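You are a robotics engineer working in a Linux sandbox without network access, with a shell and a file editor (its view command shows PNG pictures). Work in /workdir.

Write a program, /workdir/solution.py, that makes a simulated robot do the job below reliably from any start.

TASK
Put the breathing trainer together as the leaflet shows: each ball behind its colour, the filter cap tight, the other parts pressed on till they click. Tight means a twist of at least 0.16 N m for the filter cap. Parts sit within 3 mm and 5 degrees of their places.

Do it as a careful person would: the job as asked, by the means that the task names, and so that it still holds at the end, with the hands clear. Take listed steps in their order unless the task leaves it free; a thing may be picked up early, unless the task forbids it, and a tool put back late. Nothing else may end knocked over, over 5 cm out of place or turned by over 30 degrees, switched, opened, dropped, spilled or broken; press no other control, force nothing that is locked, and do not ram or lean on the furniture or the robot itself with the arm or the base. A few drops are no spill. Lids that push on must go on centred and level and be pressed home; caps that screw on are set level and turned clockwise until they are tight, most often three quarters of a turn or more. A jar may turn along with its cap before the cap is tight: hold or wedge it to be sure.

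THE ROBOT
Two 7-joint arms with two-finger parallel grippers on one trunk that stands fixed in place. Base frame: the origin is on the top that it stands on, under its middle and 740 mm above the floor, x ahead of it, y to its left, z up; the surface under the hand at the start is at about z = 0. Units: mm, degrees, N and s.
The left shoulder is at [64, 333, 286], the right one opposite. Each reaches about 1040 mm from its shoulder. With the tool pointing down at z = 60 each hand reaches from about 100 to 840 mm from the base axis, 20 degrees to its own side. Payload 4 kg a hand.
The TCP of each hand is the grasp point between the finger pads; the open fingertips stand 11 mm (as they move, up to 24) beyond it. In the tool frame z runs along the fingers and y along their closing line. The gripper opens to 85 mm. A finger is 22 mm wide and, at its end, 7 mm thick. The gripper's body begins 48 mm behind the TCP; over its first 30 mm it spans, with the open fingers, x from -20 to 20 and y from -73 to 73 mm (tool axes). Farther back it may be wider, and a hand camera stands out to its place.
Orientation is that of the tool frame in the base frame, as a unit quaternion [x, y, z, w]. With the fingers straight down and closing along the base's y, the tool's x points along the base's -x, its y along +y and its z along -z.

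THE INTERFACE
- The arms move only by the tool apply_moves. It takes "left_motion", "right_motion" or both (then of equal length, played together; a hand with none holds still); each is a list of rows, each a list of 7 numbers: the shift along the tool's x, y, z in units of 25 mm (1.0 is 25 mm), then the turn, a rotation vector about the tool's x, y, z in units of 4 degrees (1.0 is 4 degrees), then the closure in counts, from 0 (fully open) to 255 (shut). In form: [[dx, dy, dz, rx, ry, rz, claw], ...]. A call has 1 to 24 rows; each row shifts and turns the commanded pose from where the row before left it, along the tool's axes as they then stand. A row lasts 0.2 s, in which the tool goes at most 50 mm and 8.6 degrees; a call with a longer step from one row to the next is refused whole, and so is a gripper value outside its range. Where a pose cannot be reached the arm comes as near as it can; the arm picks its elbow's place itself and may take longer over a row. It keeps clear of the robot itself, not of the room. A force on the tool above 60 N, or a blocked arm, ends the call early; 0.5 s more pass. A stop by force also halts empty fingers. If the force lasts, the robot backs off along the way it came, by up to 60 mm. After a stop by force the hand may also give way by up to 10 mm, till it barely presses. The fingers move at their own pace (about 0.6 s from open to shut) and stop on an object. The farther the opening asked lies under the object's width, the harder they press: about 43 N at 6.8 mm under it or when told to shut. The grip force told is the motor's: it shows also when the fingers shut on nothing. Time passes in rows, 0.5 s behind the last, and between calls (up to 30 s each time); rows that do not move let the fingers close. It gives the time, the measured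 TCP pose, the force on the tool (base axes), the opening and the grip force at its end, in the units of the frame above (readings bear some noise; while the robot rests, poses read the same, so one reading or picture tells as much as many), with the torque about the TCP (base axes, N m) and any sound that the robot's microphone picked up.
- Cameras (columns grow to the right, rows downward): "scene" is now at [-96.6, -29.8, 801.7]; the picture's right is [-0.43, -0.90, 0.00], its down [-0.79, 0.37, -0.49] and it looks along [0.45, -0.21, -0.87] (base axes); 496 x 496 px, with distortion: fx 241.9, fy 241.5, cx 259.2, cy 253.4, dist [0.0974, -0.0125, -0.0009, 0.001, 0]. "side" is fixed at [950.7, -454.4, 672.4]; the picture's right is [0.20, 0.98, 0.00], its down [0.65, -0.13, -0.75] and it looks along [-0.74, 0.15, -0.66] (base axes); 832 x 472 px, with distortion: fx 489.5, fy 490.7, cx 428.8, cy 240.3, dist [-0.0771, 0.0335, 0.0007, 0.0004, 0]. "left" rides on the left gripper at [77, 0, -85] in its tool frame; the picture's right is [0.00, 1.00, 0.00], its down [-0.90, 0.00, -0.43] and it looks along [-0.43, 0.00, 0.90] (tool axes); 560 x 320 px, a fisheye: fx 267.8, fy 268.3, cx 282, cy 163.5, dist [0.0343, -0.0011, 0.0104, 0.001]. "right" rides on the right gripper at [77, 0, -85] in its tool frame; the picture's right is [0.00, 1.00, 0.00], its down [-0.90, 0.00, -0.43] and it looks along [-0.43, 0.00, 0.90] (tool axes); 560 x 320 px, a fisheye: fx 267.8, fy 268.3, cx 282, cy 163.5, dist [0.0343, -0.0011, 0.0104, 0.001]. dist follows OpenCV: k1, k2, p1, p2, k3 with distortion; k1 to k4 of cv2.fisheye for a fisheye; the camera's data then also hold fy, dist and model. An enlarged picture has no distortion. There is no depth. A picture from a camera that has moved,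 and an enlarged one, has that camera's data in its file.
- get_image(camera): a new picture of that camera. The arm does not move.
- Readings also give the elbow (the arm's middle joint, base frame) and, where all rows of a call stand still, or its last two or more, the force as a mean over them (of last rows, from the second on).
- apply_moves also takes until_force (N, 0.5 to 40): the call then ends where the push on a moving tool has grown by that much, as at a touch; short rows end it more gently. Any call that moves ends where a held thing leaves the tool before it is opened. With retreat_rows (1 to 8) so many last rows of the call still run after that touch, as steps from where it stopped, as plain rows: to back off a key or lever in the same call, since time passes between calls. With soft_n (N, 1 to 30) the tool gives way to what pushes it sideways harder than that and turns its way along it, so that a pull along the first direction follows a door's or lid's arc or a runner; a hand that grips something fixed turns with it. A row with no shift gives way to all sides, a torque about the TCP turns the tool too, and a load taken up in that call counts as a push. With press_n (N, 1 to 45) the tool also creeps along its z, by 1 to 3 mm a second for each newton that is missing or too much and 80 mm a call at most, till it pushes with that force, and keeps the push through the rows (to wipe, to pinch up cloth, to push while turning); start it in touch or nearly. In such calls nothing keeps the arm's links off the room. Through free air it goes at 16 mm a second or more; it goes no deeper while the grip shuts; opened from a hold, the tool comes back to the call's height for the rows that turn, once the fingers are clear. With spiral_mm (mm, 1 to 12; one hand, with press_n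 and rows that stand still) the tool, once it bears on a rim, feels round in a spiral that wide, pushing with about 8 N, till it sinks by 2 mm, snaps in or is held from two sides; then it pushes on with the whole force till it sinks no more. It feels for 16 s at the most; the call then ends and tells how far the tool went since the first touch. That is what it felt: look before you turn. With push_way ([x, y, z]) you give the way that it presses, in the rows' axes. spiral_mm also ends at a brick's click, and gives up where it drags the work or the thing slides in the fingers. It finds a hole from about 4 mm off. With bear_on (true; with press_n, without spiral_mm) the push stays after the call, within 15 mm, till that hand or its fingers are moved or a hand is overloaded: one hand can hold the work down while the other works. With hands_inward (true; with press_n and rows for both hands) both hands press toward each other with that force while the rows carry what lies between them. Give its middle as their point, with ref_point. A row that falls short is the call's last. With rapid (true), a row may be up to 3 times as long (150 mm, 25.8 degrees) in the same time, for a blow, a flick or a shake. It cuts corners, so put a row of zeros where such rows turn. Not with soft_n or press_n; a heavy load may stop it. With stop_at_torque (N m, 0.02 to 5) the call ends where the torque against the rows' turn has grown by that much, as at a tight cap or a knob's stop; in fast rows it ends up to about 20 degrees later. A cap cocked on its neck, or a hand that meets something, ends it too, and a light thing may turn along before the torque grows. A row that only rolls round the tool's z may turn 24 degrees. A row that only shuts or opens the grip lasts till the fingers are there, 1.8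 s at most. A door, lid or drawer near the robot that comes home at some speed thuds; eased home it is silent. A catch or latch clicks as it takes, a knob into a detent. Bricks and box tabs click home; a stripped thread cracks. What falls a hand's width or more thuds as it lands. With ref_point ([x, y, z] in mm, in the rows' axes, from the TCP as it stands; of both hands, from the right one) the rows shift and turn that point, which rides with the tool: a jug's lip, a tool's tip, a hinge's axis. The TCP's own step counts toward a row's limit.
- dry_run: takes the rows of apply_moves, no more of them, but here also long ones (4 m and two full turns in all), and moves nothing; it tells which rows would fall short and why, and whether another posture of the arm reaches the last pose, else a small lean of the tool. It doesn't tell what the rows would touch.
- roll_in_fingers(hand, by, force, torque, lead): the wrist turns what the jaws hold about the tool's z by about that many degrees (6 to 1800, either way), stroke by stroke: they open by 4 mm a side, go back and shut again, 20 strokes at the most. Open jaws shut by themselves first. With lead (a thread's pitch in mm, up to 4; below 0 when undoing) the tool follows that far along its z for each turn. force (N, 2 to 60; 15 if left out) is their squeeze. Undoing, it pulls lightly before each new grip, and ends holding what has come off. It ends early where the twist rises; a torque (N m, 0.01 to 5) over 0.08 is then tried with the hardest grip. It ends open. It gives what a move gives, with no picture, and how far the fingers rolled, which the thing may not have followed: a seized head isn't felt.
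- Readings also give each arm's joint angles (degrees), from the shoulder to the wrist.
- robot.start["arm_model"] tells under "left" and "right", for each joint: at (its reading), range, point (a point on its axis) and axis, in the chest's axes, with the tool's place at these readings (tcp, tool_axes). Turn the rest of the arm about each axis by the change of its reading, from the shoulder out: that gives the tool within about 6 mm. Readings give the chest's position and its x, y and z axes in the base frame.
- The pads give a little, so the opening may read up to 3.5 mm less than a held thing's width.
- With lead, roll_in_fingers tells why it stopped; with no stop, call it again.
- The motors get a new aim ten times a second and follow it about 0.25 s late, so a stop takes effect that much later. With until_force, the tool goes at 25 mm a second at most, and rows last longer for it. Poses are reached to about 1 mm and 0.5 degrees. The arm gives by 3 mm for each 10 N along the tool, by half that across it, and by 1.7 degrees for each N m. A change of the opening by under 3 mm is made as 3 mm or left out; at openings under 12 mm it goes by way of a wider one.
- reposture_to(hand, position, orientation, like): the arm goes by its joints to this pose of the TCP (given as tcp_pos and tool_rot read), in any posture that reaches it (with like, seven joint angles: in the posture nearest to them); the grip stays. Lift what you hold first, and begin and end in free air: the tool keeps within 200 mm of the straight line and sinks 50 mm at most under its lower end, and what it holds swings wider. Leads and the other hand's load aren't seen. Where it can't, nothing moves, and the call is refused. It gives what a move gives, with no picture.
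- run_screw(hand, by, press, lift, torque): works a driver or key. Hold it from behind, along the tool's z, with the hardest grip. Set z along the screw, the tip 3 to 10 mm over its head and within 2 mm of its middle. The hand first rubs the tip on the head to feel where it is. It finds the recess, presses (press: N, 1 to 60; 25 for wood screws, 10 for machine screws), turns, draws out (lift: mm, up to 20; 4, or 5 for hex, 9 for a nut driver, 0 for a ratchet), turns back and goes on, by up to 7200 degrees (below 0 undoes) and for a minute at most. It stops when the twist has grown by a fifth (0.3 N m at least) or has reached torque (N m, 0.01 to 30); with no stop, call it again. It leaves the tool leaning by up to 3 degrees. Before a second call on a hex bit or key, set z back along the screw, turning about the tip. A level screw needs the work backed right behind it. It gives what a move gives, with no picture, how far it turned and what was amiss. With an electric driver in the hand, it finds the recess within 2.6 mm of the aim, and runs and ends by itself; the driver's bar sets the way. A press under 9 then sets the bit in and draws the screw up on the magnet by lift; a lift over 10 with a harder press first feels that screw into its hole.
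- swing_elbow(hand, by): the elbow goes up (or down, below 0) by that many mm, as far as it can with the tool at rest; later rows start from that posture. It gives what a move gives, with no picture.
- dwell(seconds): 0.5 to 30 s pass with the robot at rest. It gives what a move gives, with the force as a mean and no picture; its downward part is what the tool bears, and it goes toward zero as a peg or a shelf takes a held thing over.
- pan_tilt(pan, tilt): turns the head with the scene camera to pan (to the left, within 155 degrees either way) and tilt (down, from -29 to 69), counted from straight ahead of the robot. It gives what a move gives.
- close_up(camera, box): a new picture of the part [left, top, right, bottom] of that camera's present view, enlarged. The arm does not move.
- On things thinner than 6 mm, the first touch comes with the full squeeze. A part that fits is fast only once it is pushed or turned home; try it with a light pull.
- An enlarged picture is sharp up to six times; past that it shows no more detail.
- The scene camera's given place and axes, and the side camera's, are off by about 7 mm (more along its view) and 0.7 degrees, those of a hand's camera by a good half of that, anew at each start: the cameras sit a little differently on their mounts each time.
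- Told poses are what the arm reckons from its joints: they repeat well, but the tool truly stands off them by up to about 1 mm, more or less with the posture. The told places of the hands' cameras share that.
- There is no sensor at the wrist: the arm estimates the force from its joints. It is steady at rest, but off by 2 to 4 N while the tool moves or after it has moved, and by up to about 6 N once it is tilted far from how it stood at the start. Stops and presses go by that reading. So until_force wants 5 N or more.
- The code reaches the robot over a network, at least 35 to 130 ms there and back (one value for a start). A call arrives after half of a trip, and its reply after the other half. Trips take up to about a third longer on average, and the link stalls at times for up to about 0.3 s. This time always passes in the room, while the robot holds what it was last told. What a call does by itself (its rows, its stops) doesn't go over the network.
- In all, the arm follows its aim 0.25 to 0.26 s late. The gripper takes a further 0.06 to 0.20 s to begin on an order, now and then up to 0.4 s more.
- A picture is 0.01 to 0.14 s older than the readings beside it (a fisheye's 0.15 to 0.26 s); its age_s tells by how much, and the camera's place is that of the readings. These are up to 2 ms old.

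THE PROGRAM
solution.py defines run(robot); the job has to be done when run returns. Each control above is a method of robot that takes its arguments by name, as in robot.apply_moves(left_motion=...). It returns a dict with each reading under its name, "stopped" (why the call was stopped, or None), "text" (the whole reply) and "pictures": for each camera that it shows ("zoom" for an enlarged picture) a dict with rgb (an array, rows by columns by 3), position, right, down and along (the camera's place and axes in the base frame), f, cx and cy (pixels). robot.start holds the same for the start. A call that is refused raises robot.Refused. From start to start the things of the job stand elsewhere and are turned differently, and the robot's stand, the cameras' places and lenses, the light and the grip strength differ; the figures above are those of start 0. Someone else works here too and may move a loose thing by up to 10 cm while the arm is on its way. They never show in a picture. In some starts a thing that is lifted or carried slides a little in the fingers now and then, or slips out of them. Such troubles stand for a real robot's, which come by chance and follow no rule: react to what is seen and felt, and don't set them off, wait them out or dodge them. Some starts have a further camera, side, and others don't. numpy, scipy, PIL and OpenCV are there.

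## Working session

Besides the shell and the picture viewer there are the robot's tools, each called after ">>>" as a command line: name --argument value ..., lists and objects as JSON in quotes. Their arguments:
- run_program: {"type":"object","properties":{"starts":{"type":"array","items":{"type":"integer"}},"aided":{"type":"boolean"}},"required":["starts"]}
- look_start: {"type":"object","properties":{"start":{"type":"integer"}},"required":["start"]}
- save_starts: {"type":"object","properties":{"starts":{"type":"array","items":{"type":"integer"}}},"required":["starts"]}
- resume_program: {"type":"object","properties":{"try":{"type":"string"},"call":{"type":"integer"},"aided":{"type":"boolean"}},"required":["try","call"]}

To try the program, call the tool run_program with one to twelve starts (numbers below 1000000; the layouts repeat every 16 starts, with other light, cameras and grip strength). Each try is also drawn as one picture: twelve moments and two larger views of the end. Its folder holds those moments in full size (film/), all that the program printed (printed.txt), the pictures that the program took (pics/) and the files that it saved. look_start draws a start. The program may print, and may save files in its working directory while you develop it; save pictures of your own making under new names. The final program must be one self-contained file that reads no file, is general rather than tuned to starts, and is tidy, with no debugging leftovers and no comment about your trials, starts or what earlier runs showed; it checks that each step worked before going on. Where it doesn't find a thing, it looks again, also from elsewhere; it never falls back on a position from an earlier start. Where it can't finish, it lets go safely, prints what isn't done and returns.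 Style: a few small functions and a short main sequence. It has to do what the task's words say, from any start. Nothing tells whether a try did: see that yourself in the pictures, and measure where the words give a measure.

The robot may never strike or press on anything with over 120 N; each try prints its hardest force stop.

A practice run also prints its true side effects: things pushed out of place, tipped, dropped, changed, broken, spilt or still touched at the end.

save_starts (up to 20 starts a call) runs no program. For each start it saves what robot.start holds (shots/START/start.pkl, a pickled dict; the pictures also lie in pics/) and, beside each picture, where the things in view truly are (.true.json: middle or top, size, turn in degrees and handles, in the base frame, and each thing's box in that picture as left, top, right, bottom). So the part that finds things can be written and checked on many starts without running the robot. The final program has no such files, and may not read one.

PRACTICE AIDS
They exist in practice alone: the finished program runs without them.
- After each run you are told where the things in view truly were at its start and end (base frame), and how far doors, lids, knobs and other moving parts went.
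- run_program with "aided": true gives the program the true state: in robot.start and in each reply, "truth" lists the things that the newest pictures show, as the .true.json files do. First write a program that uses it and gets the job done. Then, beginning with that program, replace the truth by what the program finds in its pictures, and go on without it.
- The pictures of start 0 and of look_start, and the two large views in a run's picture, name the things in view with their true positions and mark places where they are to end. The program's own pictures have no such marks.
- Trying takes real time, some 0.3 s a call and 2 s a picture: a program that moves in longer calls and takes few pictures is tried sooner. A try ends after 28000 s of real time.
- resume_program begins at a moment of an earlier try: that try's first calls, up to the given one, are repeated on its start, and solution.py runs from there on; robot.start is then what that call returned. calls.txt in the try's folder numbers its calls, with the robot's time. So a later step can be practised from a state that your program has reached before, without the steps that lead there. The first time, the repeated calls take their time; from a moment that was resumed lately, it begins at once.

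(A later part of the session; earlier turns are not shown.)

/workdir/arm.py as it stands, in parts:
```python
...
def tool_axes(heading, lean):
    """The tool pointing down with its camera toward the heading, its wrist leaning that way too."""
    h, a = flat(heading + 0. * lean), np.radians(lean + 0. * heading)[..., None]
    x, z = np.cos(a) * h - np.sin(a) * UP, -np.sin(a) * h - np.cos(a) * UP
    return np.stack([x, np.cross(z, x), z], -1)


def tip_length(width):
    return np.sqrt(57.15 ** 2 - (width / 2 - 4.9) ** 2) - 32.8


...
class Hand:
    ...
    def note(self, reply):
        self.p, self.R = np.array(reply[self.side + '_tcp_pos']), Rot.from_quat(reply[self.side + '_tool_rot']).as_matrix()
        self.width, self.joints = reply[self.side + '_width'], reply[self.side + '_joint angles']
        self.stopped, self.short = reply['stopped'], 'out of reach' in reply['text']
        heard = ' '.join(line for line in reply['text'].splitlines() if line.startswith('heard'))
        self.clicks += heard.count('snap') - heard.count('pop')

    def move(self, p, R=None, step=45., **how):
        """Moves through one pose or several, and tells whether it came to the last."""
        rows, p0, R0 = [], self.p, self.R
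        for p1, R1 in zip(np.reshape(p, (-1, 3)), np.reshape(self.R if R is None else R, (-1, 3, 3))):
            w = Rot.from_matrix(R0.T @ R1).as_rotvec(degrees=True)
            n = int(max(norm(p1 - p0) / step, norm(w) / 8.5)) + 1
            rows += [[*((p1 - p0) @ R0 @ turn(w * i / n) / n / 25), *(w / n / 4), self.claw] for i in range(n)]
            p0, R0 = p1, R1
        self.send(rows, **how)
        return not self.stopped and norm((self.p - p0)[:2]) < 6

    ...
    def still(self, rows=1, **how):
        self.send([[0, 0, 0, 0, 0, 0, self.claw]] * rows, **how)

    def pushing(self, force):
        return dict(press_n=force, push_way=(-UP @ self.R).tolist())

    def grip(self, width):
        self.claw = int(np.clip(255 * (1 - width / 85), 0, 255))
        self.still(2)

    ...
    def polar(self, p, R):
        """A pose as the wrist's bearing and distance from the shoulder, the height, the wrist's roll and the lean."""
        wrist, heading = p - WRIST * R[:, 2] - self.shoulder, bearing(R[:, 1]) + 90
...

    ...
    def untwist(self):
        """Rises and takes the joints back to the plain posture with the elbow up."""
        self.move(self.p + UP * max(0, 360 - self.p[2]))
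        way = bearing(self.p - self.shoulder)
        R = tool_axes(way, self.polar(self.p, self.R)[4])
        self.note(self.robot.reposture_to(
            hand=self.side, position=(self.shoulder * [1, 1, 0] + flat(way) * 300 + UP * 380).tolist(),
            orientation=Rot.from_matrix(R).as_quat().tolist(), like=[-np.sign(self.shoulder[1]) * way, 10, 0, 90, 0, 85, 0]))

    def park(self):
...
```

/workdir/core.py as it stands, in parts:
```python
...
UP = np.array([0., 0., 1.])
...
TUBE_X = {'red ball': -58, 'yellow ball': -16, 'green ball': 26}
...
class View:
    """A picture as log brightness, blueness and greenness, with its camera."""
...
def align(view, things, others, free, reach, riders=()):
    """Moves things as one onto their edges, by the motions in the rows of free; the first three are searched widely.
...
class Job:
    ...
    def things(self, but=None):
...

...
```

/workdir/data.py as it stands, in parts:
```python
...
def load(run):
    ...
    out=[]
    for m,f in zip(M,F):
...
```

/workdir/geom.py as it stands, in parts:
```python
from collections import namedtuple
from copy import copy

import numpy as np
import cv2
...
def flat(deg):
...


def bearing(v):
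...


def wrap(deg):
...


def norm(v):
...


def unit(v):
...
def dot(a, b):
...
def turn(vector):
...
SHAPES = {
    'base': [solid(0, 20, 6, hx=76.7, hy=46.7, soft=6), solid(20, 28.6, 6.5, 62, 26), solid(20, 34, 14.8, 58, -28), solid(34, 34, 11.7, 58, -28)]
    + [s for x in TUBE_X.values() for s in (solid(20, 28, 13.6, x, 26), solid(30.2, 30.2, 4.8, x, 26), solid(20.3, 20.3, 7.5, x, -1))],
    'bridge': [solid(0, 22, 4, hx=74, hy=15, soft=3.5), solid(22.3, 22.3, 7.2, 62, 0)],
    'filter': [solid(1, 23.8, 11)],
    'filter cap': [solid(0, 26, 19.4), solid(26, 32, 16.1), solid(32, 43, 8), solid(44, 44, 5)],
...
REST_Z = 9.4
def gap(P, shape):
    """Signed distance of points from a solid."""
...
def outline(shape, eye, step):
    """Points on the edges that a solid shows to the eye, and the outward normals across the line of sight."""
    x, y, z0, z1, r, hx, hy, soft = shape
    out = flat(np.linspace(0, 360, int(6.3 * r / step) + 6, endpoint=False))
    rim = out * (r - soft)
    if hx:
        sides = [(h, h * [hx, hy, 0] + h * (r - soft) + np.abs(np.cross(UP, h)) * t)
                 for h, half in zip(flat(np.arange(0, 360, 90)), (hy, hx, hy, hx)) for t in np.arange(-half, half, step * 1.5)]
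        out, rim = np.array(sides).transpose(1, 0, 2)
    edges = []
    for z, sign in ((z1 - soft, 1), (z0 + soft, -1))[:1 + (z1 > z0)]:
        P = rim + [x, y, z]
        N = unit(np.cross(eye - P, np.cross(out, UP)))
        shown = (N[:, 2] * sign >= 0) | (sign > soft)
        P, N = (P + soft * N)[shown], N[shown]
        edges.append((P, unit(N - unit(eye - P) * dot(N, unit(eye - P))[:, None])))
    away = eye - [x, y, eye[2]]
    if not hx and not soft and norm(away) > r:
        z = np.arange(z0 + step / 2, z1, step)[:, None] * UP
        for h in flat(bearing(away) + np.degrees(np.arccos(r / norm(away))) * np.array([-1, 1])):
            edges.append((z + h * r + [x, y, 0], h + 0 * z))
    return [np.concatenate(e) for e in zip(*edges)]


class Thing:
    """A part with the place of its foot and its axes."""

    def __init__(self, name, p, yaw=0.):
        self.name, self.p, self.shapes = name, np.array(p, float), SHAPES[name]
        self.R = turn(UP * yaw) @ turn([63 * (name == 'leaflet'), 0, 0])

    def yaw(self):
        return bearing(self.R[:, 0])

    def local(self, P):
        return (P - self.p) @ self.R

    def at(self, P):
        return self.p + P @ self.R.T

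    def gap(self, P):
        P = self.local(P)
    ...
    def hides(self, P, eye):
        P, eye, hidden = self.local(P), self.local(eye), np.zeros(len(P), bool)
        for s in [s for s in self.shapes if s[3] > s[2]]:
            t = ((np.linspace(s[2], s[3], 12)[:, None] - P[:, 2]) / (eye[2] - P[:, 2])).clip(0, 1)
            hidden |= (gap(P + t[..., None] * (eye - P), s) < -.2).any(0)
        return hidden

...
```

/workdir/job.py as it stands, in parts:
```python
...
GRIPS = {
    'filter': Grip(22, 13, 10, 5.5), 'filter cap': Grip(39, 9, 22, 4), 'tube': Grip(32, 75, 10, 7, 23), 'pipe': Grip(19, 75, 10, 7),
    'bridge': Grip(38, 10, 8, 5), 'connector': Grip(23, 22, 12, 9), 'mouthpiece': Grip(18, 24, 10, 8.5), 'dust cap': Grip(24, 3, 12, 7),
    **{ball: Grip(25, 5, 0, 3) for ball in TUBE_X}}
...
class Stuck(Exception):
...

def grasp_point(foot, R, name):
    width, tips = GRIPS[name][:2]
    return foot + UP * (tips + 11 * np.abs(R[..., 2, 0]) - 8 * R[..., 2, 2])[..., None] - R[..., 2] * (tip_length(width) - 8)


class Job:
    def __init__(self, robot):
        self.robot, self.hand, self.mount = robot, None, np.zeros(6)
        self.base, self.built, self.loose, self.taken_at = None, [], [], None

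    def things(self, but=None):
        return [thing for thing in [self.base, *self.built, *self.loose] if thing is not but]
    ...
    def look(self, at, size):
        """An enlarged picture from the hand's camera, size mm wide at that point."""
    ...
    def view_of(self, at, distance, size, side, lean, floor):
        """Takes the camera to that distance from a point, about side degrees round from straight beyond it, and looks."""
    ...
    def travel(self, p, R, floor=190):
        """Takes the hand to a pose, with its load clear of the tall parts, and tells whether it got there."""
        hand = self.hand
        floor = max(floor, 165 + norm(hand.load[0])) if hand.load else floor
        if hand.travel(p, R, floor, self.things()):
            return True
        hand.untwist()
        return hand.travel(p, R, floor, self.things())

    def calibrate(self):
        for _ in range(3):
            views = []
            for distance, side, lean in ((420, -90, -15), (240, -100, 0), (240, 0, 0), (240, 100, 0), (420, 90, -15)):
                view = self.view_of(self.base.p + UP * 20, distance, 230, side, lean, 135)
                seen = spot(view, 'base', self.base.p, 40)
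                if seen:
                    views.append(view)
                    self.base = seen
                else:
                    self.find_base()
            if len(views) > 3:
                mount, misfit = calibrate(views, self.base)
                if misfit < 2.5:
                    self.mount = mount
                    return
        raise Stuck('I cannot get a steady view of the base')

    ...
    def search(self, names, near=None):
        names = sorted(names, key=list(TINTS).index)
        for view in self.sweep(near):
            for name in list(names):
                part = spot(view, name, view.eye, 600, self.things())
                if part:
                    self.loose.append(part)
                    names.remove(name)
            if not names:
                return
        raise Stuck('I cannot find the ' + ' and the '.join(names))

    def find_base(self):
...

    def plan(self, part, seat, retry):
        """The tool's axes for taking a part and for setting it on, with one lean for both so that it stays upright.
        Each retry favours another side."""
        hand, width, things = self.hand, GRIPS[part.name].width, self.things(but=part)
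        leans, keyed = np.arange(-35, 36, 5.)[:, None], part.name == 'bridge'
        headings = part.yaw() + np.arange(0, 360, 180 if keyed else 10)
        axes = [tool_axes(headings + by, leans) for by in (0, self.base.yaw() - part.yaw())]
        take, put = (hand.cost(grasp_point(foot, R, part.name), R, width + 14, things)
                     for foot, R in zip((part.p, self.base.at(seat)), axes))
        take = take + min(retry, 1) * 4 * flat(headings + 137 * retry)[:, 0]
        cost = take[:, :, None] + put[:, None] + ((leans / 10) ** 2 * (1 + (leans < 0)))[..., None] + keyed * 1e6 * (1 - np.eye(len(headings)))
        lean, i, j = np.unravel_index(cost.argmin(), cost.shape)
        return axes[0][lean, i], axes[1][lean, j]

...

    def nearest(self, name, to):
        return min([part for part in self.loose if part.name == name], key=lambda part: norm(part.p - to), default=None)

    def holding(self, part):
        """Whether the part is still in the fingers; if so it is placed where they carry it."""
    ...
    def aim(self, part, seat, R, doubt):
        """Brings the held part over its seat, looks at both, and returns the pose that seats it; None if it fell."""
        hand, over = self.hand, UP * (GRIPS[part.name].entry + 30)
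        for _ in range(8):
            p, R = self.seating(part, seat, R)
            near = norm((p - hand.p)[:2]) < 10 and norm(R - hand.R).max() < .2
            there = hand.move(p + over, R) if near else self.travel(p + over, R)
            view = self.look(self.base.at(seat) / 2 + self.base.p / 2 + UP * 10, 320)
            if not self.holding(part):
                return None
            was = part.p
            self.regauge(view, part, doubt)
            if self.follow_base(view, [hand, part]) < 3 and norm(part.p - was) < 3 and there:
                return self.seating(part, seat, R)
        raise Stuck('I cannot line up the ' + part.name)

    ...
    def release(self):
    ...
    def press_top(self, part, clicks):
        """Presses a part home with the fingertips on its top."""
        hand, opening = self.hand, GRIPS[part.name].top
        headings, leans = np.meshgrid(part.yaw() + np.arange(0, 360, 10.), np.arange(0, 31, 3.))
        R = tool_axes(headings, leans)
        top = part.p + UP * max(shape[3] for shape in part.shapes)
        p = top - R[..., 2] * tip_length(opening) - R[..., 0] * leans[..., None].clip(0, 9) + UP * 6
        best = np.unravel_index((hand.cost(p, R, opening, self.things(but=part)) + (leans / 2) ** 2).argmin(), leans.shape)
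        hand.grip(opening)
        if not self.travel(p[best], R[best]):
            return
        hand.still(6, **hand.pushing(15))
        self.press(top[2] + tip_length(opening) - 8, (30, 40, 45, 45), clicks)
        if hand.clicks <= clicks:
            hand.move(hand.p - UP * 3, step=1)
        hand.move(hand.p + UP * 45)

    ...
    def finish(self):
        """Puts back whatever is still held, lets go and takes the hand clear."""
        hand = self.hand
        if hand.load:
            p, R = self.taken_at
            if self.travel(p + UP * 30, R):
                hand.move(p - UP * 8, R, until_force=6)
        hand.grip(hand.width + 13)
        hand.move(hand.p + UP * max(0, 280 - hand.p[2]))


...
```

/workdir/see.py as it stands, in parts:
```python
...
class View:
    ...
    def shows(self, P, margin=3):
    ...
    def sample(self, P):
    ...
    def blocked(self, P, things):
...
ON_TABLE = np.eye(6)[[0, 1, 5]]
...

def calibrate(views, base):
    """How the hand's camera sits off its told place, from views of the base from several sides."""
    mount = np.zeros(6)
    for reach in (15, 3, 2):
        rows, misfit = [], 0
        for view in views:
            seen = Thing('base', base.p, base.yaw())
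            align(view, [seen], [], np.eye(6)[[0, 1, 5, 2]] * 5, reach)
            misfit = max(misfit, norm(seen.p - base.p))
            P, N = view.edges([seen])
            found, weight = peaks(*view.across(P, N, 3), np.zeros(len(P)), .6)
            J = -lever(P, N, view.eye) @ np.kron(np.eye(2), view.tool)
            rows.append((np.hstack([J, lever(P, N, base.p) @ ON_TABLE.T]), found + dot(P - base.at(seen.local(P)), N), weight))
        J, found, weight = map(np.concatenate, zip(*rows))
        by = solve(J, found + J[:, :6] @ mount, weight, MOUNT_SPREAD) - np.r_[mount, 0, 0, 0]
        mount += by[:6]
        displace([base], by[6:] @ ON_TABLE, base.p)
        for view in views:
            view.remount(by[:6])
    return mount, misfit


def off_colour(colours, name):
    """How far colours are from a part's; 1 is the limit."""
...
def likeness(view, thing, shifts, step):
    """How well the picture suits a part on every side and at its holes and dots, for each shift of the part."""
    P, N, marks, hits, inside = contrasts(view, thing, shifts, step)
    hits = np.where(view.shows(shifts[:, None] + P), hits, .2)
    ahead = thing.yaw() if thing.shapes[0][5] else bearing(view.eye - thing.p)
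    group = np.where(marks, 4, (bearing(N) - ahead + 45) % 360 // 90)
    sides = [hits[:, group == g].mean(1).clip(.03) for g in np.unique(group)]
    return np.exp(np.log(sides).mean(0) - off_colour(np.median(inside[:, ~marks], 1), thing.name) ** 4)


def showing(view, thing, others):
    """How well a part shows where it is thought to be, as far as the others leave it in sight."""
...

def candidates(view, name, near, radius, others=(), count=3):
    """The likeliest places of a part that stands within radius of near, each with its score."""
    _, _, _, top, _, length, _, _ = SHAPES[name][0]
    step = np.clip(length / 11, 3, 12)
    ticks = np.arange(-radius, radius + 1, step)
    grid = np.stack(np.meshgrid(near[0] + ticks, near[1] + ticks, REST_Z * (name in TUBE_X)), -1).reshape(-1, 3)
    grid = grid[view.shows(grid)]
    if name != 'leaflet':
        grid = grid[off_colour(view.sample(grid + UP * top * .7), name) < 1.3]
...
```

```bash
cd /workdir && cat > /tmp/t9.py <<'E'
import json,glob,numpy as np
for f in sorted(glob.glob('runs/01[4-7]*/meta.json')):
    M=json.load(open(f)); last={}; out=[]
    for m in M:
        for t in m['truth'] or []:
            if 'rest' in t['name'] or t['name']=='leaflet':
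                c=np.array([*t['centre'][:2],t['yaw']]); k=t['name']
                if k in last and np.abs(c-last[k][0]).max()>2.5: out.append(f"{k} #{last[k][1]}-{m['n']} {m['tag']} d{(c-last[k][0]).round(0)}")
                last[k]=c,m['n']
    if out: print(f.split('/')[1],out)
E
python /tmp/t9.py; python - <<'E'
import json
M=json.load(open('/workdir/runs/017_start26/meta.json'))
print({t['name']:t['size'] for m in M for t in m['truth'] or []})
E
```

```text
{'trainer base': [166.0, 106.0, 34.0], 'red ball': [25.0, 25.0, 25.0], 'yellow ball': [25.0, 25.0, 25.0], 'green ball': [25.0, 25.0, 25.0], 'air filter': [22.0, 22.0, 24.0], 'clear tube': [32.0, 32.0, 105.0], 'air pipe': [19.0, 19.0, 105.0], 'top bridge': [156.0, 38.0, 22.0], 'filter cap': [39.0, 39.0, 44.0], 'ribbed connector': [23.0, 23.0, 50.0], 'mouthpiece': [28.0, 28.0, 34.0], 'dust cap': [24.0, 24.0, 16.0], 'leaflet': [420.0, 193.0, 265.0], 'ball rest': [150.0, 44.0, 12.0]}
```

```bash
cd /workdir && python - <<'E'
import json
for r in ('017_start26','017_start39'):
    M=json.load(open(f'/workdir/runs/{r}/meta.json'))
    print(r,[(m['n'],m['tag'],t['centre'][:2],t['yaw']) for m in M for t in m['truth'] or [] if 'rest' in t['name']])
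    print([(m['n'],t['name'],t['centre']) for m in M for t in m['truth'] or [] if 'ball' in t['name'] and 'rest' not in t['name'] and m['tag'] and 'ball' in m['tag']])
E
cat runs/017_start26/printed.txt; ls runs/017_start26
```

```text
017_start26 [(7, 'start', [26.0, -171.0], -53.0), (11, 'start', [26.0, -171.0], -53.0), (15, 'start', [26.0, -171.0], -53.0), (19, 'start', [26.0, -171.0], -53.0), (23, 'start', [26.0, -171.0], -53.0), (27, 'start', [26.0, -171.0], -53.0), (31, 'start', [26.0, -171.0], -53.0), (54, 'filter', [26.0, -171.0], -53.0), (58, 'filter', [26.0, -171.0], -53.0), (63, 'filter', [26.0, -171.0], -53.0), (80, 'filter cap', [26.0, -171.0], -53.0), (89, 'filter cap', [26.0, -171.0], -53.0), (98, 'filter cap', [26.0, -171.0], -53.0), (107, 'filter cap', [26.0, -171.0], -53.0), (116, 'filter cap', [26.0, -171.0], -53.0), (125, 'filter cap', [26.0, -171.0], -53.0), (135, 'filter cap', [26.0, -171.0], -53.0), (144, 'filter cap', [26.0, -171.0], -53.0), (153, 'filter cap', [26.0, -171.0], -53.0), (162, 'filter cap', [26.0, -171.0], -53.0), (173, 'tube', [26.0, -171.0], -53.0), (177, 'tube', [26.0, -171.0], -53.0), (182, 'tube', [26.0, -171.0], -53.0), (186, 'tube', [26.0, -171.0], -53.0), (197, 'tube', [26.0, -171.0], -53.0), (201, 'tube', [26.0, -171.0], -53.0), (206, 'tube', [26.0, -171.0], -53.0), (217, 'tube', [26.0, -171.0], -53.0), (221, 'tube', [26.0, -171.0], -53.0), (226, 'tube', [26.0, -171.0], -53.0), (237, 'red ball', [26.0, -171.0], -53.0), (241, 'red ball', [26.0, -171.0], -53.0), (246, 'red ball', [26.0, -171.0], -53.0), (253, 'red ball', [26.0, -171.0], -53.0), (258, 'yellow ball', [26.0, -171.0], -53.0), (262, 'yellow ball', [26.0, -171.0], -53.0), (268, 'yellow ball', [26.0, -171.0], -53.0), (275, 'yellow ball', [26.0, -171.0], -53.0), (280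, 'green ball', [26.0, -171.0], -53.0), (284, 'green ball', [26.0, -171.0], -53.0), (291, 'green ball', [26.0, -171.0], -53.0), (298, 'green ball', [26.0, -171.0], -53.0), (302, 'pipe', [26.0, -171.0], -53.0), (306, 'pipe', [26.0, -171.0], -53.0), (311, 'pipe', [26.0, -171.0], -53.0), (331, 'bridge', [26.0, -171.0], -53.0), (351, 'connector', [26.0, -171.0], -53.0), (362, 'mouthpiece', [26.0, -171.0], -53.0), (366, 'mouthpiece', [26.0, -171.0], -53.0), (373, 'mouthpiece', [26.0, -171.0], -53.0), (377, 'mouthpiece', [26.0, -171.0], -53.0), (384, 'mouthpiece', [26.0, -171.0], -53.0), (388, 'mouthpiece', [26.0, -171.0], -53.0), (393, 'mouthpiece', [26.0, -171.0], -53.0), (416, 'dust cap', [26.0, -171.0], -53.0)]
[(237, 'red ball', [56.0, -211.0, 22.0]), (237, 'yellow ball', [-4.0, -131.0, 22.0]), (237, 'green ball', [26.0, -171.0, 22.0]), (241, 'red ball', [56.0, -211.0, 22.0]), (241, 'yellow ball', [-4.0, -131.0, 22.0]), (241, 'green ball', [26.0, -171.0, 22.0]), (246, 'red ball', [243.0, -216.0, 165.0]), (246, 'yellow ball', [-4.0, -131.0, 22.0]), (246, 'green ball', [26.0, -171.0, 22.0]), (253, 'red ball', [243.0, -216.0, 43.0]), (253, 'yellow ball', [-4.0, -131.0, 22.0]), (253, 'green ball', [26.0, -171.0, 22.0]), (258, 'red ball', [243.0, -216.0, 43.0]), (258, 'yellow ball', [-4.0, -131.0, 22.0]), (258, 'green ball', [26.0, -171.0, 22.0]), (262, 'red ball', [243.0, -216.0, 43.0]), (262, 'yellow ball', [-4.0, -131.0, 22.0]), (262, 'green ball', [26.0, -171.0, 22.0]), (268, 'red ball', [243.0, -216.0, 43.0]), (268, 'yellow ball', [261.0, -255.0, 165.0]), (268, 'green ball', [26.0, -171.0, 22.0]), (275, 'red ball', [243.0, -216.0, 43.0]), (275, 'yellow ball', [262.0, -256.0, 43.0]), (275, 'green ball', [26.0, -171.0, 22.0]), (280, 'red ball', [243.0, -216.0, 43.0]), (280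, 'yellow ball', [262.0, -256.0, 43.0]), (280, 'green ball', [26.0, -171.0, 22.0]), (284, 'red ball', [243.0, -216.0, 43.0]), (284, 'yellow ball', [262.0, -256.0, 43.0]), (284, 'green ball', [26.0, -171.0, 22.0]), (291, 'red ball', [243.0, -216.0, 43.0]), (291, 'yellow ball', [262.0, -256.0, 43.0]), (291, 'green ball', [278.0, -292.0, 165.0]), (298, 'red ball', [243.0, -216.0, 43.0]), (298, 'yellow ball', [262.0, -256.0, 43.0]), (298, 'green ball', [279.0, -293.0, 43.0])]
017_start39 [(7, 'start', [87.0, -171.0], -49.0), (11, 'start', [87.0, -171.0], -49.0), (15, 'start', [87.0, -171.0], -49.0), (19, 'start', [87.0, -171.0], -49.0), (23, 'start', [87.0, -171.0], -49.0), (27, 'start', [87.0, -171.0], -49.0), (31, 'start', [87.0, -171.0], -49.0), (49, 'filter', [87.0, -171.0], -49.0), (53, 'filter', [87.0, -171.0], -49.0), (58, 'filter', [87.0, -171.0], -49.0), (66, 'filter cap', [87.0, -171.0], -49.0), (70, 'filter cap', [87.0, -171.0], -49.0), (75, 'filter cap', [87.0, -171.0], -49.0), (84, 'filter cap', [87.0, -171.0], -49.0), (95, 'filter cap', [87.0, -171.0], -49.0), (106, 'filter cap', [87.0, -171.0], -49.0), (117, 'filter cap', [87.0, -171.0], -49.0), (128, 'tube', [87.0, -171.0], -49.0), (132, 'tube', [87.0, -171.0], -49.0), (137, 'tube', [87.0, -171.0], -49.0), (147, 'tube', [87.0, -171.0], -49.0), (151, 'tube', [87.0, -171.0], -49.0), (157, 'tube', [87.0, -171.0], -49.0), (168, 'tube', [87.0, -171.0], -49.0), (172, 'tube', [87.0, -171.0], -49.0), (177, 'tube', [87.0, -171.0], -49.0), (188, 'red ball', [87.0, -171.0], -49.0), (192, 'red ball', [87.0, -171.0], -49.0), (197, 'red ball', [88.0, -172.0], -49.0), (204, 'red ball', [88.0, -172.0], -49.0), (208, 'yellow ball', [88.0, -172.0], -49.0), (212, 'yellow ball', [88.0, -172.0], -49.0), (217, 'yellow ball', [89.0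, -173.0], -49.0), (224, 'yellow ball', [89.0, -173.0], -49.0), (228, 'green ball', [89.0, -173.0], -49.0), (232, 'green ball', [89.0, -173.0], -49.0), (237, 'green ball', [89.0, -173.0], -49.0), (244, 'green ball', [89.0, -173.0], -49.0), (252, 'pipe', [89.0, -173.0], -49.0), (257, 'pipe', [89.0, -173.0], -49.0), (278, 'bridge', [89.0, -173.0], -49.0), (288, 'connector', [89.0, -173.0], -49.0), (292, 'connector', [89.0, -173.0], -49.0), (297, 'connector', [89.0, -173.0], -49.0), (310, 'mouthpiece', [89.0, -173.0], -49.0), (315, 'mouthpiece', [89.0, -173.0], -49.0), (326, 'dust cap', [89.0, -173.0], -49.0), (330, 'dust cap', [89.0, -173.0], -49.0), (335, 'dust cap', [89.0, -173.0], -49.0)]
[(188, 'red ball', [119.0, -209.0, 22.0]), (188, 'yellow ball', [54.0, -133.0, 22.0]), (188, 'green ball', [87.0, -171.0, 22.0]), (192, 'red ball', [119.0, -209.0, 22.0]), (192, 'yellow ball', [54.0, -133.0, 22.0]), (192, 'green ball', [87.0, -171.0, 22.0]), (197, 'red ball', [216.0, -249.0, 165.0]), (197, 'yellow ball', [55.0, -134.0, 22.0]), (197, 'green ball', [88.0, -172.0, 22.0]), (204, 'red ball', [216.0, -249.0, 43.0]), (204, 'yellow ball', [55.0, -134.0, 22.0]), (204, 'green ball', [88.0, -172.0, 22.0]), (208, 'red ball', [216.0, -249.0, 43.0]), (208, 'yellow ball', [55.0, -134.0, 22.0]), (208, 'green ball', [88.0, -172.0, 22.0]), (212, 'red ball', [216.0, -249.0, 43.0]), (212, 'yellow ball', [55.0, -134.0, 22.0]), (212, 'green ball', [88.0, -172.0, 22.0]), (217, 'red ball', [216.0, -249.0, 43.0]), (217, 'yellow ball', [253.0, -267.0, 165.0]), (217, 'green ball', [89.0, -173.0, 22.0]), (224, 'red ball', [216.0, -249.0, 43.0]), (224, 'yellow ball', [254.0, -268.0, 43.0]), (224, 'green ball', [89.0, -173.0, 22.0]), (228, 'red ball', [216.0, -249.0, 43.0]), (228, 'yellow ball', [254.0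, -268.0, 43.0]), (228, 'green ball', [89.0, -173.0, 22.0]), (232, 'red ball', [216.0, -249.0, 43.0]), (232, 'yellow ball', [254.0, -268.0, 43.0]), (232, 'green ball', [89.0, -173.0, 22.0]), (237, 'red ball', [216.0, -249.0, 43.0]), (237, 'yellow ball', [254.0, -268.0, 43.0]), (237, 'green ball', [290.0, -286.0, 165.0]), (244, 'red ball', [216.0, -249.0, 43.0]), (244, 'yellow ball', [254.0, -268.0, 43.0]), (244, 'green ball', [291.0, -285.0, 43.0])]
clicks 8
calls.txt
film
film.png
log.txt
meta.json
pics
printed.txt
solution.py
```

```bash
cd /workdir && cat > /tmp/t9.py <<'E'
import json,glob,numpy as np
for f in sorted(glob.glob('runs/01[2-7]*/meta.json')):
    M=json.load(open(f)); last={}; out=[]
    for m in M:
        for t in m['truth'] or []:
            if t['name']=='clear tube': continue
            c=np.array(t['centre']); k=t['name']
            if k in last and np.abs(c-last[k][0])[:2].max()>8 and abs(c[2]-last[k][0][2])<12 and t['foot_top_z'][0]<12: out.append(f"{k} #{last[k][1]}-{m['n']} [{m.get('tag')}] d{(c-last[k][0]).round(0)} yaw {t['yaw']-last[k][2]}")
            last[k]=c,m.get('n'),t['yaw']
    print(f.split('/')[1],len(M),out)
E
python /tmp/t9.py; grep -c "SEARCH \['tube\|cand tube.*" runs/01[4-7]*/log.txt | tr '\n' ' '
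```

```text
runs/014_start16/log.txt:19 runs/014_start18/log.txt:6 runs/014_start20/log.txt:45 runs/014_start21/log.txt:30 runs/014_start22/log.txt:9 runs/014_start24/log.txt:13 runs/014_start25/log.txt:9 runs/015_start16/log.txt:11 runs/015_start20/log.txt:8 runs/015_start21/log.txt:12 runs/015_start22/log.txt:9 runs/017_start19/log.txt:10 runs/017_start21/log.txt:12 runs/017_start24/log.txt:4 runs/017_start25/log.txt:5 runs/017_start26/log.txt:5 runs/017_start27/log.txt:6 runs/017_start28/log.txt:4 runs/017_start29/log.txt:5 runs/017_start30/log.txt:3 runs/017_start31/log.txt:0 runs/017_start36/log.txt:0 runs/017_start39/log.txt:5 Traceback (most recent call last):
  File "/tmp/t9.py", line 8, in <module>
    if k in last and np.abs(c-last[k][0])[:2].max()>8 and abs(c[2]-last[k][0][2])<12 and t['foot_top_z'][0]<12: out.append(f"{k} #{last[k][1]}-{m['n']} [{m.get('tag')}] d{(c-last[k][0]).round(0)} yaw {t['yaw']-last[k][2]}")
                                                                                                                                                ~^^^^^
KeyError: 'n'
```

```bash
cd /workdir && sed -i "s/m\['n'\]/m.get('n')/" /tmp/t9.py && python /tmp/t9.py
```

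```text
012_start1 69 ['top bridge #None-None [hover top bridge] d[-10.  24.   0.] yaw 0.0', 'top bridge #None-None [hover top bridge] d[-16.  43.   0.] yaw -1.0']
012_start10 67 []
012_start13 69 ['filter cap #None-None [hover filter cap] d[-29.  52.   0.] yaw -1.0', 'filter cap #None-None [hover filter cap] d[-6. 12.  0.] yaw 0.0']
012_start3 67 []
012_start4 67 []
012_start6 67 []
013_start17 78 []
014_start16 64 []
014_start18 61 ['trainer base #124-140 [tube] d[-14.   8.   0.] yaw 1.0']
014_start20 98 ['trainer base #207-218 [tube] d[-1.  9.  0.] yaw 9.0']
014_start21 55 []
014_start22 36 []
014_start24 60 []
014_start25 55 []
015_start16 62 []
015_start20 82 ['trainer base #410-432 [mouthpiece] d[ 9. -4.  0.] yaw 3.0', 'mouthpiece #436-440 [mouthpiece] d[-56.   0.   0.] yaw 0.0']
015_start21 33 []
015_start22 65 []
017_start19 61 ['filter cap #69-77 [filter cap] d[-73. -53.   0.] yaw 0.0']
017_start21 74 []
017_start24 59 []
017_start25 68 []
017_start26 68 []
017_start27 61 ['air filter #52-56 [filter] d[ 62. -63.   0.] yaw -1.0']
017_start28 57 []
017_start29 64 []
017_start30 58 []
017_start31 24 []
017_start36 25 []
017_start39 57 []
```

```bash
cd /workdir && cat > /tmp/t10.py <<'E'
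import sys; sys.path.insert(0,'/workdir')
import data,glob
from core import *
np.set_printoptions(precision=1,suppress=True,linewidth=200)
class H(Hand):
    def __init__(s,m): s.p,s.R,s.width=np.array(m['p']),np.array(m['R']),m['w']
res=[]
for run in sorted(glob.glob('runs/017*')):
    run=run.split('/')[1]; D=data.load(run); out=[]
    for m in D:
        if m['tag'] not in TUBE_X or m['p'][2]>125: continue
        v=View(m['pic'],np.array(m['R']),np.array(m['mount']))
        T=data.things(m['truth']); b=[t for t in T if t.name==m['tag']][0]; p=b.p.copy()
        others=[t for t in T if t is not b and t.name!='leaflet']+[H(m)]
        b.p=p+(p+UP*12-v.eye)/(v.eye[2]-22)*-9.4
        align(v,[b],others,np.eye(6)[:3]*5,8)
        out.append((b.p-p)[2])
    print(run,np.array(out))
E
python /tmp/t10.py
```

```text
017_start19 [ 0.6  0.3  0.4 -1.1  1.1  1.1]
017_start21 [ 0.4 -0.5  0.4  0.1  0.8 -0.1]
017_start24 [ 1.1  1.5  0.6 -0.2  1.7  0.3]
017_start25 [1.2 0.6 1.  0.8 1.6 1.2]
017_start26 [1.4 1.1 0.3 0.  1.7 1.2]
017_start27 [ 0.9  0.4 -0.3 -1.   1.   1.7]
017_start28 [1.4 0.9 0.1 3.1 2.  2. ]
017_start29 [ 1.8  1.1 -0.1 -0.8  2.   2.2]
017_start30 [1.2 1.7 0.8 0.3 1.5 1.7]
017_start31 []
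017_start36 []
017_start39 [1.  0.3 1.  0.2 1.2 1. ]
```

```bash
cd /workdir && mkdir -p bak17 && cp geom.py see.py arm.py job.py dev.py bak17/ && python - <<'E'
import re
def sub(f,a,b):
    s=open(f).read(); assert s.count(a)==1,(f,a,s.count(a)); open(f,'w').write(s.replace(a,b))

# ---- geometry: any line of sight, lying parts
sub('geom.py',"""        N = unit(np.cross(eye - P, np.cross(out, UP)))
        shown = (N[:, 2] * sign >= 0) | (sign > soft)
""","""        N = unit(np.cross(eye - P, np.cross(out, UP))) * np.sign(eye[2] - z)
        shown = (N[:, 2] * sign >= 0) | ((eye[2] - z) * sign > 0 and not soft)
""")
sub('geom.py','''    """A part with the place of its foot and its axes."""

    def __init__(self, name, p, yaw=0.):
        self.name, self.p, self.shapes = name, np.array(p, float), SHAPES[name]
        self.R = turn(UP * yaw) @ turn([63 * (name == 'leaflet'), 0, 0])

    def yaw(self):
        return bearing(self.R[:, 0])
''','''    """A part that stands or lies on a spot, kept as the place of its foot and its axes."""

    def __init__(self, name, spot, yaw=0., lying=False):
        self.name, self.shapes, self.lying = name, SHAPES[name], lying
        self.height, self.radius = np.max(self.shapes, 0)[3:5]
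        self.R = turn(UP * yaw) @ turn([63 if name == 'leaflet' else 90 * lying, 0, 0])
        self.p = spot + lying * (UP * self.radius - self.R[:, 2] * self.height / 2)

    def yaw(self):
        return bearing(self.R[:, 0])

    def middle(self):
        return self.at(UP * self.height / 2)
''')
sub('geom.py',"""            t = ((np.linspace(s[2], s[3], 12)[:, None] - P[:, 2]) / (eye[2] - P[:, 2])).clip(0, 1)
            hidden |= (gap(P + t[..., None] * (eye - P), s) < -.2).any(0)
""","""            x, y, z0, z1, r, hx, hy, _ = s
            box = np.array([[[x - hx - r, y - hy - r, z0]], [[x + hx + r, y + hy + r, z1]]])
            ends = np.sort((box - P) / (eye - P + 1e-9), 0)
            t = np.linspace(ends[0].max(1), ends[1].min(1), 12).clip(0, 1)
            hidden |= (gap(P + t[..., None] * (eye - P), s) < -.2).any(0)
""")

# ---- seeing
sub('see.py','''def calibrate(views, base):
    """How the hand's camera sits off its told place, from views of the base from several sides."""
    mount = np.zeros(6)
''','''def calibrate(views, base, mount):
    """Improves on how the hand's camera sits off its told place, from views of the base from several sides."""
''')
sub('see.py',"        mount += by[:6]\n","        mount = mount + by[:6]\n")
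sub('see.py',"thing.yaw() if thing.shapes[0][5] else","thing.yaw() if thing.shapes[0][5] or thing.lying else")
s=open('see.py').read()
s=s[:s.index('def candidates')]+'''def open_spots(view, thing, near, radius, step, others):
    """The spots within radius of near where the picture has the part's colour and no other thing accounts for it."""
    ticks = np.arange(-radius, radius + 1, step)
    grid = np.stack(np.meshgrid(near[0] + ticks, near[1] + ticks, REST_Z * (thing.name in TUBE_X)), -1).reshape(-1, 3)
    grid = grid[view.shows(grid)]
    if thing.name == 'leaflet':
        return grid
    above = UP * (thing.radius if thing.lying else thing.shapes[0][3] * .7)
    grid = grid[off_colour(view.sample(grid + above), thing.name) < 1.3]
    free = ~view.blocked(grid + above, others)
    for other in others:
        free &= (other.gap(grid + UP * 10) > 5) & ~(thing.lying and other.hides(grid + above, view.eye))
    return grid[free]


def candidates(view, name, near, radius, others, lying):
    """The three likeliest places of a part within radius of near, each with its score."""
    model = Thing(name, near, 0, lying)
    length = model.height / 2 if lying else model.shapes[0][5]
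    step, swing = np.clip(length / 11, 3, 12), 60 if name == 'leaflet' else 180
    grid = open_spots(view, model, near, radius, step, others)
    tiles, best = np.unique(grid // (view.eye[2] / 4), axis=0, return_inverse=True)[1].ravel(), np.zeros((len(grid), 2))
    for tile in np.unique(tiles):
        here = np.flatnonzero(tiles == tile)
        middle = grid[here].mean(0)
        for yaw in np.arange(-swing, swing, np.degrees(step * 1.5 / length)) + bearing(middle - near) - 90 if length else [0]:
            thing = Thing(name, middle, yaw, lying)
            if name == 'leaflet' and thing.local(view.eye)[2] < 100:
                continue
            score = likeness(view, thing, grid[here] - middle, step)
            better = score > best[here, 0]
            best[here[better]] = np.c_[score, yaw + 0 * score][better]
    found = []
    while len(found) < 3 and len(grid) and best[:, 0].max() > .2:
        i = best[:, 0].argmax()
        thing = Thing(name, grid[i], best[i, 1], lying)
        align(view, [thing], others, ON_TABLE[:2 + (length > 0)] * 5, step + 1)
        found.append((best[i, 0] if name == 'leaflet' else likeness(view, thing, np.zeros((1, 3)), step * .7)[0], thing))
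        best[norm(grid - grid[i]) < 5 * step] = 0
    return found


def spot(view, name, near, radius, others=(), least=None, fallen=False):
    """The part of that name in the view, or None. Pale parts and the bridge are easily mistaken, so they need a higher score."""
    least = least or (.45 if name in ('base', 'leaflet', 'filter cap', 'dust cap', *TUBE_X) else .66)
    found = candidates(view, name, near, radius, others, False)
    if fallen and name not in ('bridge', *TUBE_X):
        found += candidates(view, name, near, radius, others, True)
    return max([(least, None)] + found, key=lambda f: f[0])[1]
'''
open('see.py','w').write(s)

# ---- arm
sub('arm.py',"return not self.stopped and norm((self.p - p0)[:2]) < 6","return not self.stopped and norm(self.p - p0) < 6")
sub('arm.py',"self.width, self.joints = reply[self.side + '_width'], reply[self.side + '_joint angles']","self.width, self.joints = reply[self.side + '_width'], reply[self.side + '_joint angles']")
sub('arm.py','''        way = bearing(self.p - self.shoulder)
        R = tool_axes(way, self.polar(self.p, self.R)[4])
        self.note(self.robot.reposture_to(
            hand=self.side, position=(self.shoulder * [1, 1, 0] + flat(way) * 300 + UP * 380).tolist(),
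            orientation=Rot.from_matrix(R).as_quat().tolist(), like=[-np.sign(self.shoulder[1]) * way, 10, 0, 90, 0, 85, 0]))
''','''        way = np.clip(bearing(self.p - self.shoulder), -60, 60)
        R = tool_axes(way, np.clip(self.polar(self.p, self.R)[4], -20, 20))
        with suppress(self.robot.Refused):
            self.note(self.robot.reposture_to(
                hand=self.side, position=(self.shoulder * [1, 1, 0] + flat(way) * 300 + UP * 380).tolist(),
                orientation=Rot.from_matrix(R).as_quat().tolist(), like=[-np.sign(self.shoulder[1]) * way, 10, 0, 90, 0, 85, 0]))
''')
sub('geom.py',"from copy import copy\n","from contextlib import suppress\nfrom copy import copy\n")

# ---- job
sub('job.py','''def grasp_point(foot, R, name):
    width, tips = GRIPS[name][:2]
    return foot + UP * (tips + 11 * np.abs(R[..., 2, 0]) - 8 * R[..., 2, 2])[..., None] - R[..., 2] * (tip_length(width) - 8)
''','''def grasp_point(foot, R, name):
    """Where the TCP is when the tool, with axes R, holds an upright part."""
    width, tips = GRIPS[name][:2]
    return foot + UP * (tips + 11 * np.abs(R[..., 2, 0]) - 8 * R[..., 2, 2])[..., None] - R[..., 2] * (tip_length(width) - 8)


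def grasp_of(part, R):
    """The same for a part as it rests; a lying one is held just over the table, as far from its foot as an upright one."""
    tips = GRIPS[part.name].tips
    return grasp_point(part.at(UP * (tips + 13.5)) * [1, 1, 0] + UP * (2.5 - tips) if part.lying else part.p, R, part.name)
''')
sub('job.py',"self.base, self.built, self.loose, self.taken_at = None, [], [], None","self.base, self.built, self.loose, self.cleared, self.taken_at = None, [], [], [], None")
sub('job.py','''        if hand.travel(p, R, floor, self.things()):
            return True
        hand.untwist()
''','''        there = hand.travel(p, R, floor, self.things())
        if there and abs(hand.joints[0]) < 150:
            return True
        if not hand.dropped:
            hand.untwist()
        elif hand.load:
            return False
''')
sub('arm.py',"self.stopped, self.short = reply['stopped'], 'out of reach' in reply['text']","self.stopped, self.short, self.dropped = reply['stopped'], 'out of reach' in reply['text'], 'left the tool' in reply['text']")
sub('job.py','''            views = []
            for distance, side, lean in ((420, -90, -15), (240, -100, 0), (240, 0, 0), (240, 100, 0), (420, 90, -15)):
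                view = self.view_of(self.base.p + UP * 20, distance, 230, side, lean, 135)
                seen = spot(view, 'base', self.base.p, 40)
                if seen:
                    views.append(view)
                    self.base = seen
                else:
                    self.find_base()
            if len(views) > 3:
                mount, misfit = calibrate(views, self.base)
                if misfit < 2.5:
                    self.mount = mount
                    return
''','''            views, self.mount = [], np.zeros(6)
            for distance, side, lean in ((420, -90, -15), (240, -100, 0), (240, 0, 0), (240, 100, 0), (420, 90, -15)):
                view = self.view_of(self.base.p + UP * 20, distance, 230, side, lean, 135)
                seen = spot(view, 'base', self.base.p, 40, least=.25)
                if not seen:
                    self.find_base()
                    continue
                views.append(view)
                self.base, (self.mount, misfit) = seen, calibrate(views, seen, self.mount)
                if misfit > 2.5:
                    break
            if len(views) > 3 and misfit <= 2.5:
                return
''')
sub('job.py',"    def calibrate(self):\n",'    def calibrate(self):\n        """Learns how the hand\'s camera sits on its mount; starts over if the views of the base do not agree."""\n')
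sub('job.py',"part = spot(view, name, view.eye, 600, self.things())","part = spot(view, name, view.eye, 600, self.things(), fallen=near is not None)")
s=open('job.py').read()
a,b=s.index('    def plan(self'),s.index('    def nearest(self')
s=s[:a]+'''    def plan(self, part, seat, tried):
        """The tool's axes for taking a part and for setting it on, with one lean for both so that it stays upright.
        It shuns the headings tried before."""
        hand, width, things = self.hand, GRIPS[part.name].width, self.things(but=part)
        leans, keyed = np.arange(-35, 36, 5.)[:, None], part.name == 'bridge'
        headings = part.yaw() + np.arange(0, 360, 180 if keyed else 10)
        axes = [tool_axes(headings + by, leans) for by in (0, self.base.yaw() - part.yaw())]
        take, put = (hand.cost(grasp_point(foot, R, part.name), R, width + 14, things)
                     for foot, R in zip((part.p, self.base.at(seat)), axes))
        take = take + sum(3 * np.exp(-(wrap(headings - heading) / 50) ** 2) for heading in tried)
        cost = take[:, :, None] + put[:, None] + ((leans / 10) ** 2 * (1 + (leans < 0)))[..., None] + keyed * 1e6 * (1 - np.eye(len(headings)))
        lean, i, j = np.unravel_index(cost.argmin(), cost.shape)
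        tried.append(headings[i])
        return axes[0][lean, i], axes[1][lean, j]

    def resight(self, part):
        """Looks at a part below the hand, brings its place up to date and tells how far it was off."""
        was, others, long = part.middle(), self.things(but=part), part.name == 'bridge' or part.lying
        view = self.look(was, 200 if long else 130)
        free = np.eye(6)[:3] if part.name in TUBE_X else ON_TABLE[:2 + long]
        share = align(view, [part], others + [self.hand], free * 5, 8)
        if share * showing(view, part, others + [self.hand]) > .11:
            return norm((part.middle() - was)[:2])
        self.loose.remove(part)
        self.loose += filter(None, [spot(view, part.name, was, 110, others)])
        return np.inf

    def take(self, part, R):
        """Comes down on a part and grips it, provided that it stays where it was seen."""
        hand, width = self.hand, GRIPS[part.name].width
        hand.claw = int(255 - 3 * (width + 16))
        if not self.travel(grasp_of(part, R) + UP * 70, R) or self.resight(part) > 4:
            return False
        hand.move(grasp_of(part, R) + UP * 35, R)
        if hand.move(grasp_of(part, R), R, until_force=15) and (part.lying or self.resight(part) < 3):
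            hand.grip(width - 8)
            if -4 < hand.width - width < 2:
                self.loose.remove(part)
                self.cleared.append(part.middle() * [1, 1, 0])
                self.taken_at = hand.p, hand.R
                part.p = part.p - hand.R[:, 1] * dot(part.p - hand.p, hand.R[:, 1])
                hand.load = (part.p - hand.p) @ hand.R, hand.R.T @ part.R
                return True
            hand.grip(width + 16)
        hand.move(hand.p + UP * 70)
        return False

    def put_down(self, p, R):
        """Lowers the held part to the table at that pose of the tool, and lets go."""
        if self.travel(p + UP * 12, R):
            self.hand.still(8, **self.hand.pushing(5))
        self.release()

    def plan_rescue(self, part):
        """For a lying part: the tool's axes for taking it, the tool's pose for putting it down, and the part as it then rests.
        It is stood up if the arm can lean over its top end, and otherwise laid down in a handier way."""
        hand, width, things, options = self.hand, GRIPS[part.name].width + 16, self.things(but=part), []
        for side, lean, end_lean in ((1, 40, -50), (-1, -50, 40), (1, 10, 10), (-1, 10, 10)):
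            R = tool_axes(bearing(side * part.R[:, 2]), lean)
            p = grasp_of(part, R)
            effort = hand.cost(p, R, width, things) + 20 * (lean == end_lean)
            for spot, heading in product([part.middle() * [1, 1, 0], *self.cleared], range(0, 360, 20)):
                then, R1 = Thing(part.name, spot, heading + 90 * side, lying=lean == end_lean), tool_axes(heading, end_lean)
                p1 = then.p + R1 @ R.T @ (p - part.p)
                room = min(thing.gap(then.at(UP * np.linspace(0, then.height, 5)[:, None])).min() for thing in things) - then.radius
                cost = effort + hand.cost(p1, R1, width, things) + 10 * np.exp(2 - room / 4) + norm(spot - part.p) / 300
                if then.lying:
                    R2 = tool_axes(heading + 90 + 90 * side, -50)
                    cost += hand.cost(grasp_of(then, R2), R2, width, things)
                options.append((cost, R, p1, R1, then))
        return min(options, key=lambda option: option[0])[1:]

    def rescue(self, part):
        """Gets a lying part a step nearer to standing."""
        R, p1, R1, then = self.plan_rescue(part)
        if self.take(part, R):
            self.put_down(p1, R1)
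            self.search([part.name], then.middle())

    def pick(self, name, seat):
        """Takes an upright part, and returns it with the tool's axes for setting it on."""
        last, tried = self.base.p, []
        for _ in range(12):
            if not self.nearest(name, last):
                self.search([name], last)
            part = self.nearest(name, last)
            last = part.p
            if part.lying:
                self.rescue(part)
                continue
            R, R_seat = self.plan(part, seat, tried)
            if self.take(part, R):
                return part, R_seat
        raise Stuck('I cannot get hold of the ' + name)

'''+s[b:]
open('job.py','w').write(s)
sub('geom.py',"from copy import copy\n","from copy import copy\nfrom itertools import product\n")
sub('job.py','''            view = self.look(self.base.at(seat) / 2 + self.base.p / 2 + UP * 10, 320)
            if not self.holding(part):
                return None
''','''            view = self.look(self.base.at(seat) / 2 + self.base.p / 2 + UP * 10, 320)
            if not self.holding(part):
                return None
''')
sub('job.py',"top = part.p + UP * max(shape[3] for shape in part.shapes)","top = part.p + UP * part.height")
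sub('job.py','''        if hand.load:
            p, R = self.taken_at
            if self.travel(p + UP * 30, R):
                hand.move(p - UP * 8, R, until_force=6)
        hand.grip(hand.width + 13)
        hand.move(hand.p + UP * max(0, 280 - hand.p[2]))
''','''        if hand.load:
            self.put_down(*self.taken_at)
        hand.grip(hand.width + 13)
        hand.move(hand.p + UP * max(0, 280 - hand.p[2]))
''')
E
sh build.sh; sed -n '/^def candidates/,/^def spot/p' bak17/see.py | head -0; cat /tmp/t3.py | head -40
```

```text
968 core.py
import sys; sys.path.insert(0,'/workdir')
import data,pickle,numpy as np,glob
from core import *
from multiprocessing import Pool
class H(Hand):
    def __init__(s,m): s.p,s.R,s.width=np.array(m['p']),np.array(m['R']),m['w']
def cf(v,u,oth):
    P,N,_,hits,ins=contrasts(v,u,np.zeros((1,3)),2); sh=v.shows(P)&~v.blocked(P+2*N,oth)&~v.blocked(P-2*N,oth)
    return hits[0,sh].mean() if sh.sum()>4 else 0, sh.mean()
def f(run):
    D=data.load(run); out=[]; rng=np.random.default_rng(0); seen=set()
    for m in D:
        if not m.get('R') or not m['truth'] or m['p'][2]>200 or m['tag']=='start' or not any(m['mount']): continue
        v=View(m['pic'],np.array(m['R']),np.array(m['mount'])); h=H(m)
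        A=data.things(m['truth'])
        T=[t for t in A if t.name==m['tag'] and t.p[2]<12 and norm((t.p-m['p'])[:2])<25]
        for t in T:
            key=(t.name,tuple((t.p//10)),int(m['p'][2]-grasp_point(t.p,h.R,t.name)[2]>30))
            if key in seen: continue
            seen.add(key)
            oth=[u for u in A if u is not t]+[h]
            free=ON_TABLE[:2+(t.name=='bridge')]*5
            u=Thing(t.name,t.p+[*rng.normal(0,2,2),0],t.yaw())
            q=align(v,[u],oth,free,8); e=norm((u.p-t.p)[:2])
            fq=[]
            for a in range(0,360,45):
                w=Thing(t.name,t.p+flat(a)*(45 if t.name!='bridge' else 70),t.yaw())
                if min(o.gap(w.p+UP*10) for o in A)>20 and v.shows(w.p): qq=align(v,[w],oth,free,8); c,fr=cf(v,w,oth); fq.append((c,qq,fr))
            P,N,_,hits,ins=contrasts(v,u,np.zeros((1,3)),2); sh=v.shows(P)&~v.blocked(P+2*N,oth)&~v.blocked(P-2*N,oth)
            out.append((t.name,run,m['n'],key[2],q,e,*cf(v,u,oth),*max(fq+[(0,0,0)])))
    return out
R=sum(Pool(2).map(f,[r[5:] for r in glob.glob('runs/01[34]*')]),[])
for r in sorted(R): print('%-11s %s #%d hi%d q%.2f err%.1f conf%.2f fr%.2f | false conf%.2f q%.2f fr%.2f'%r)
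```

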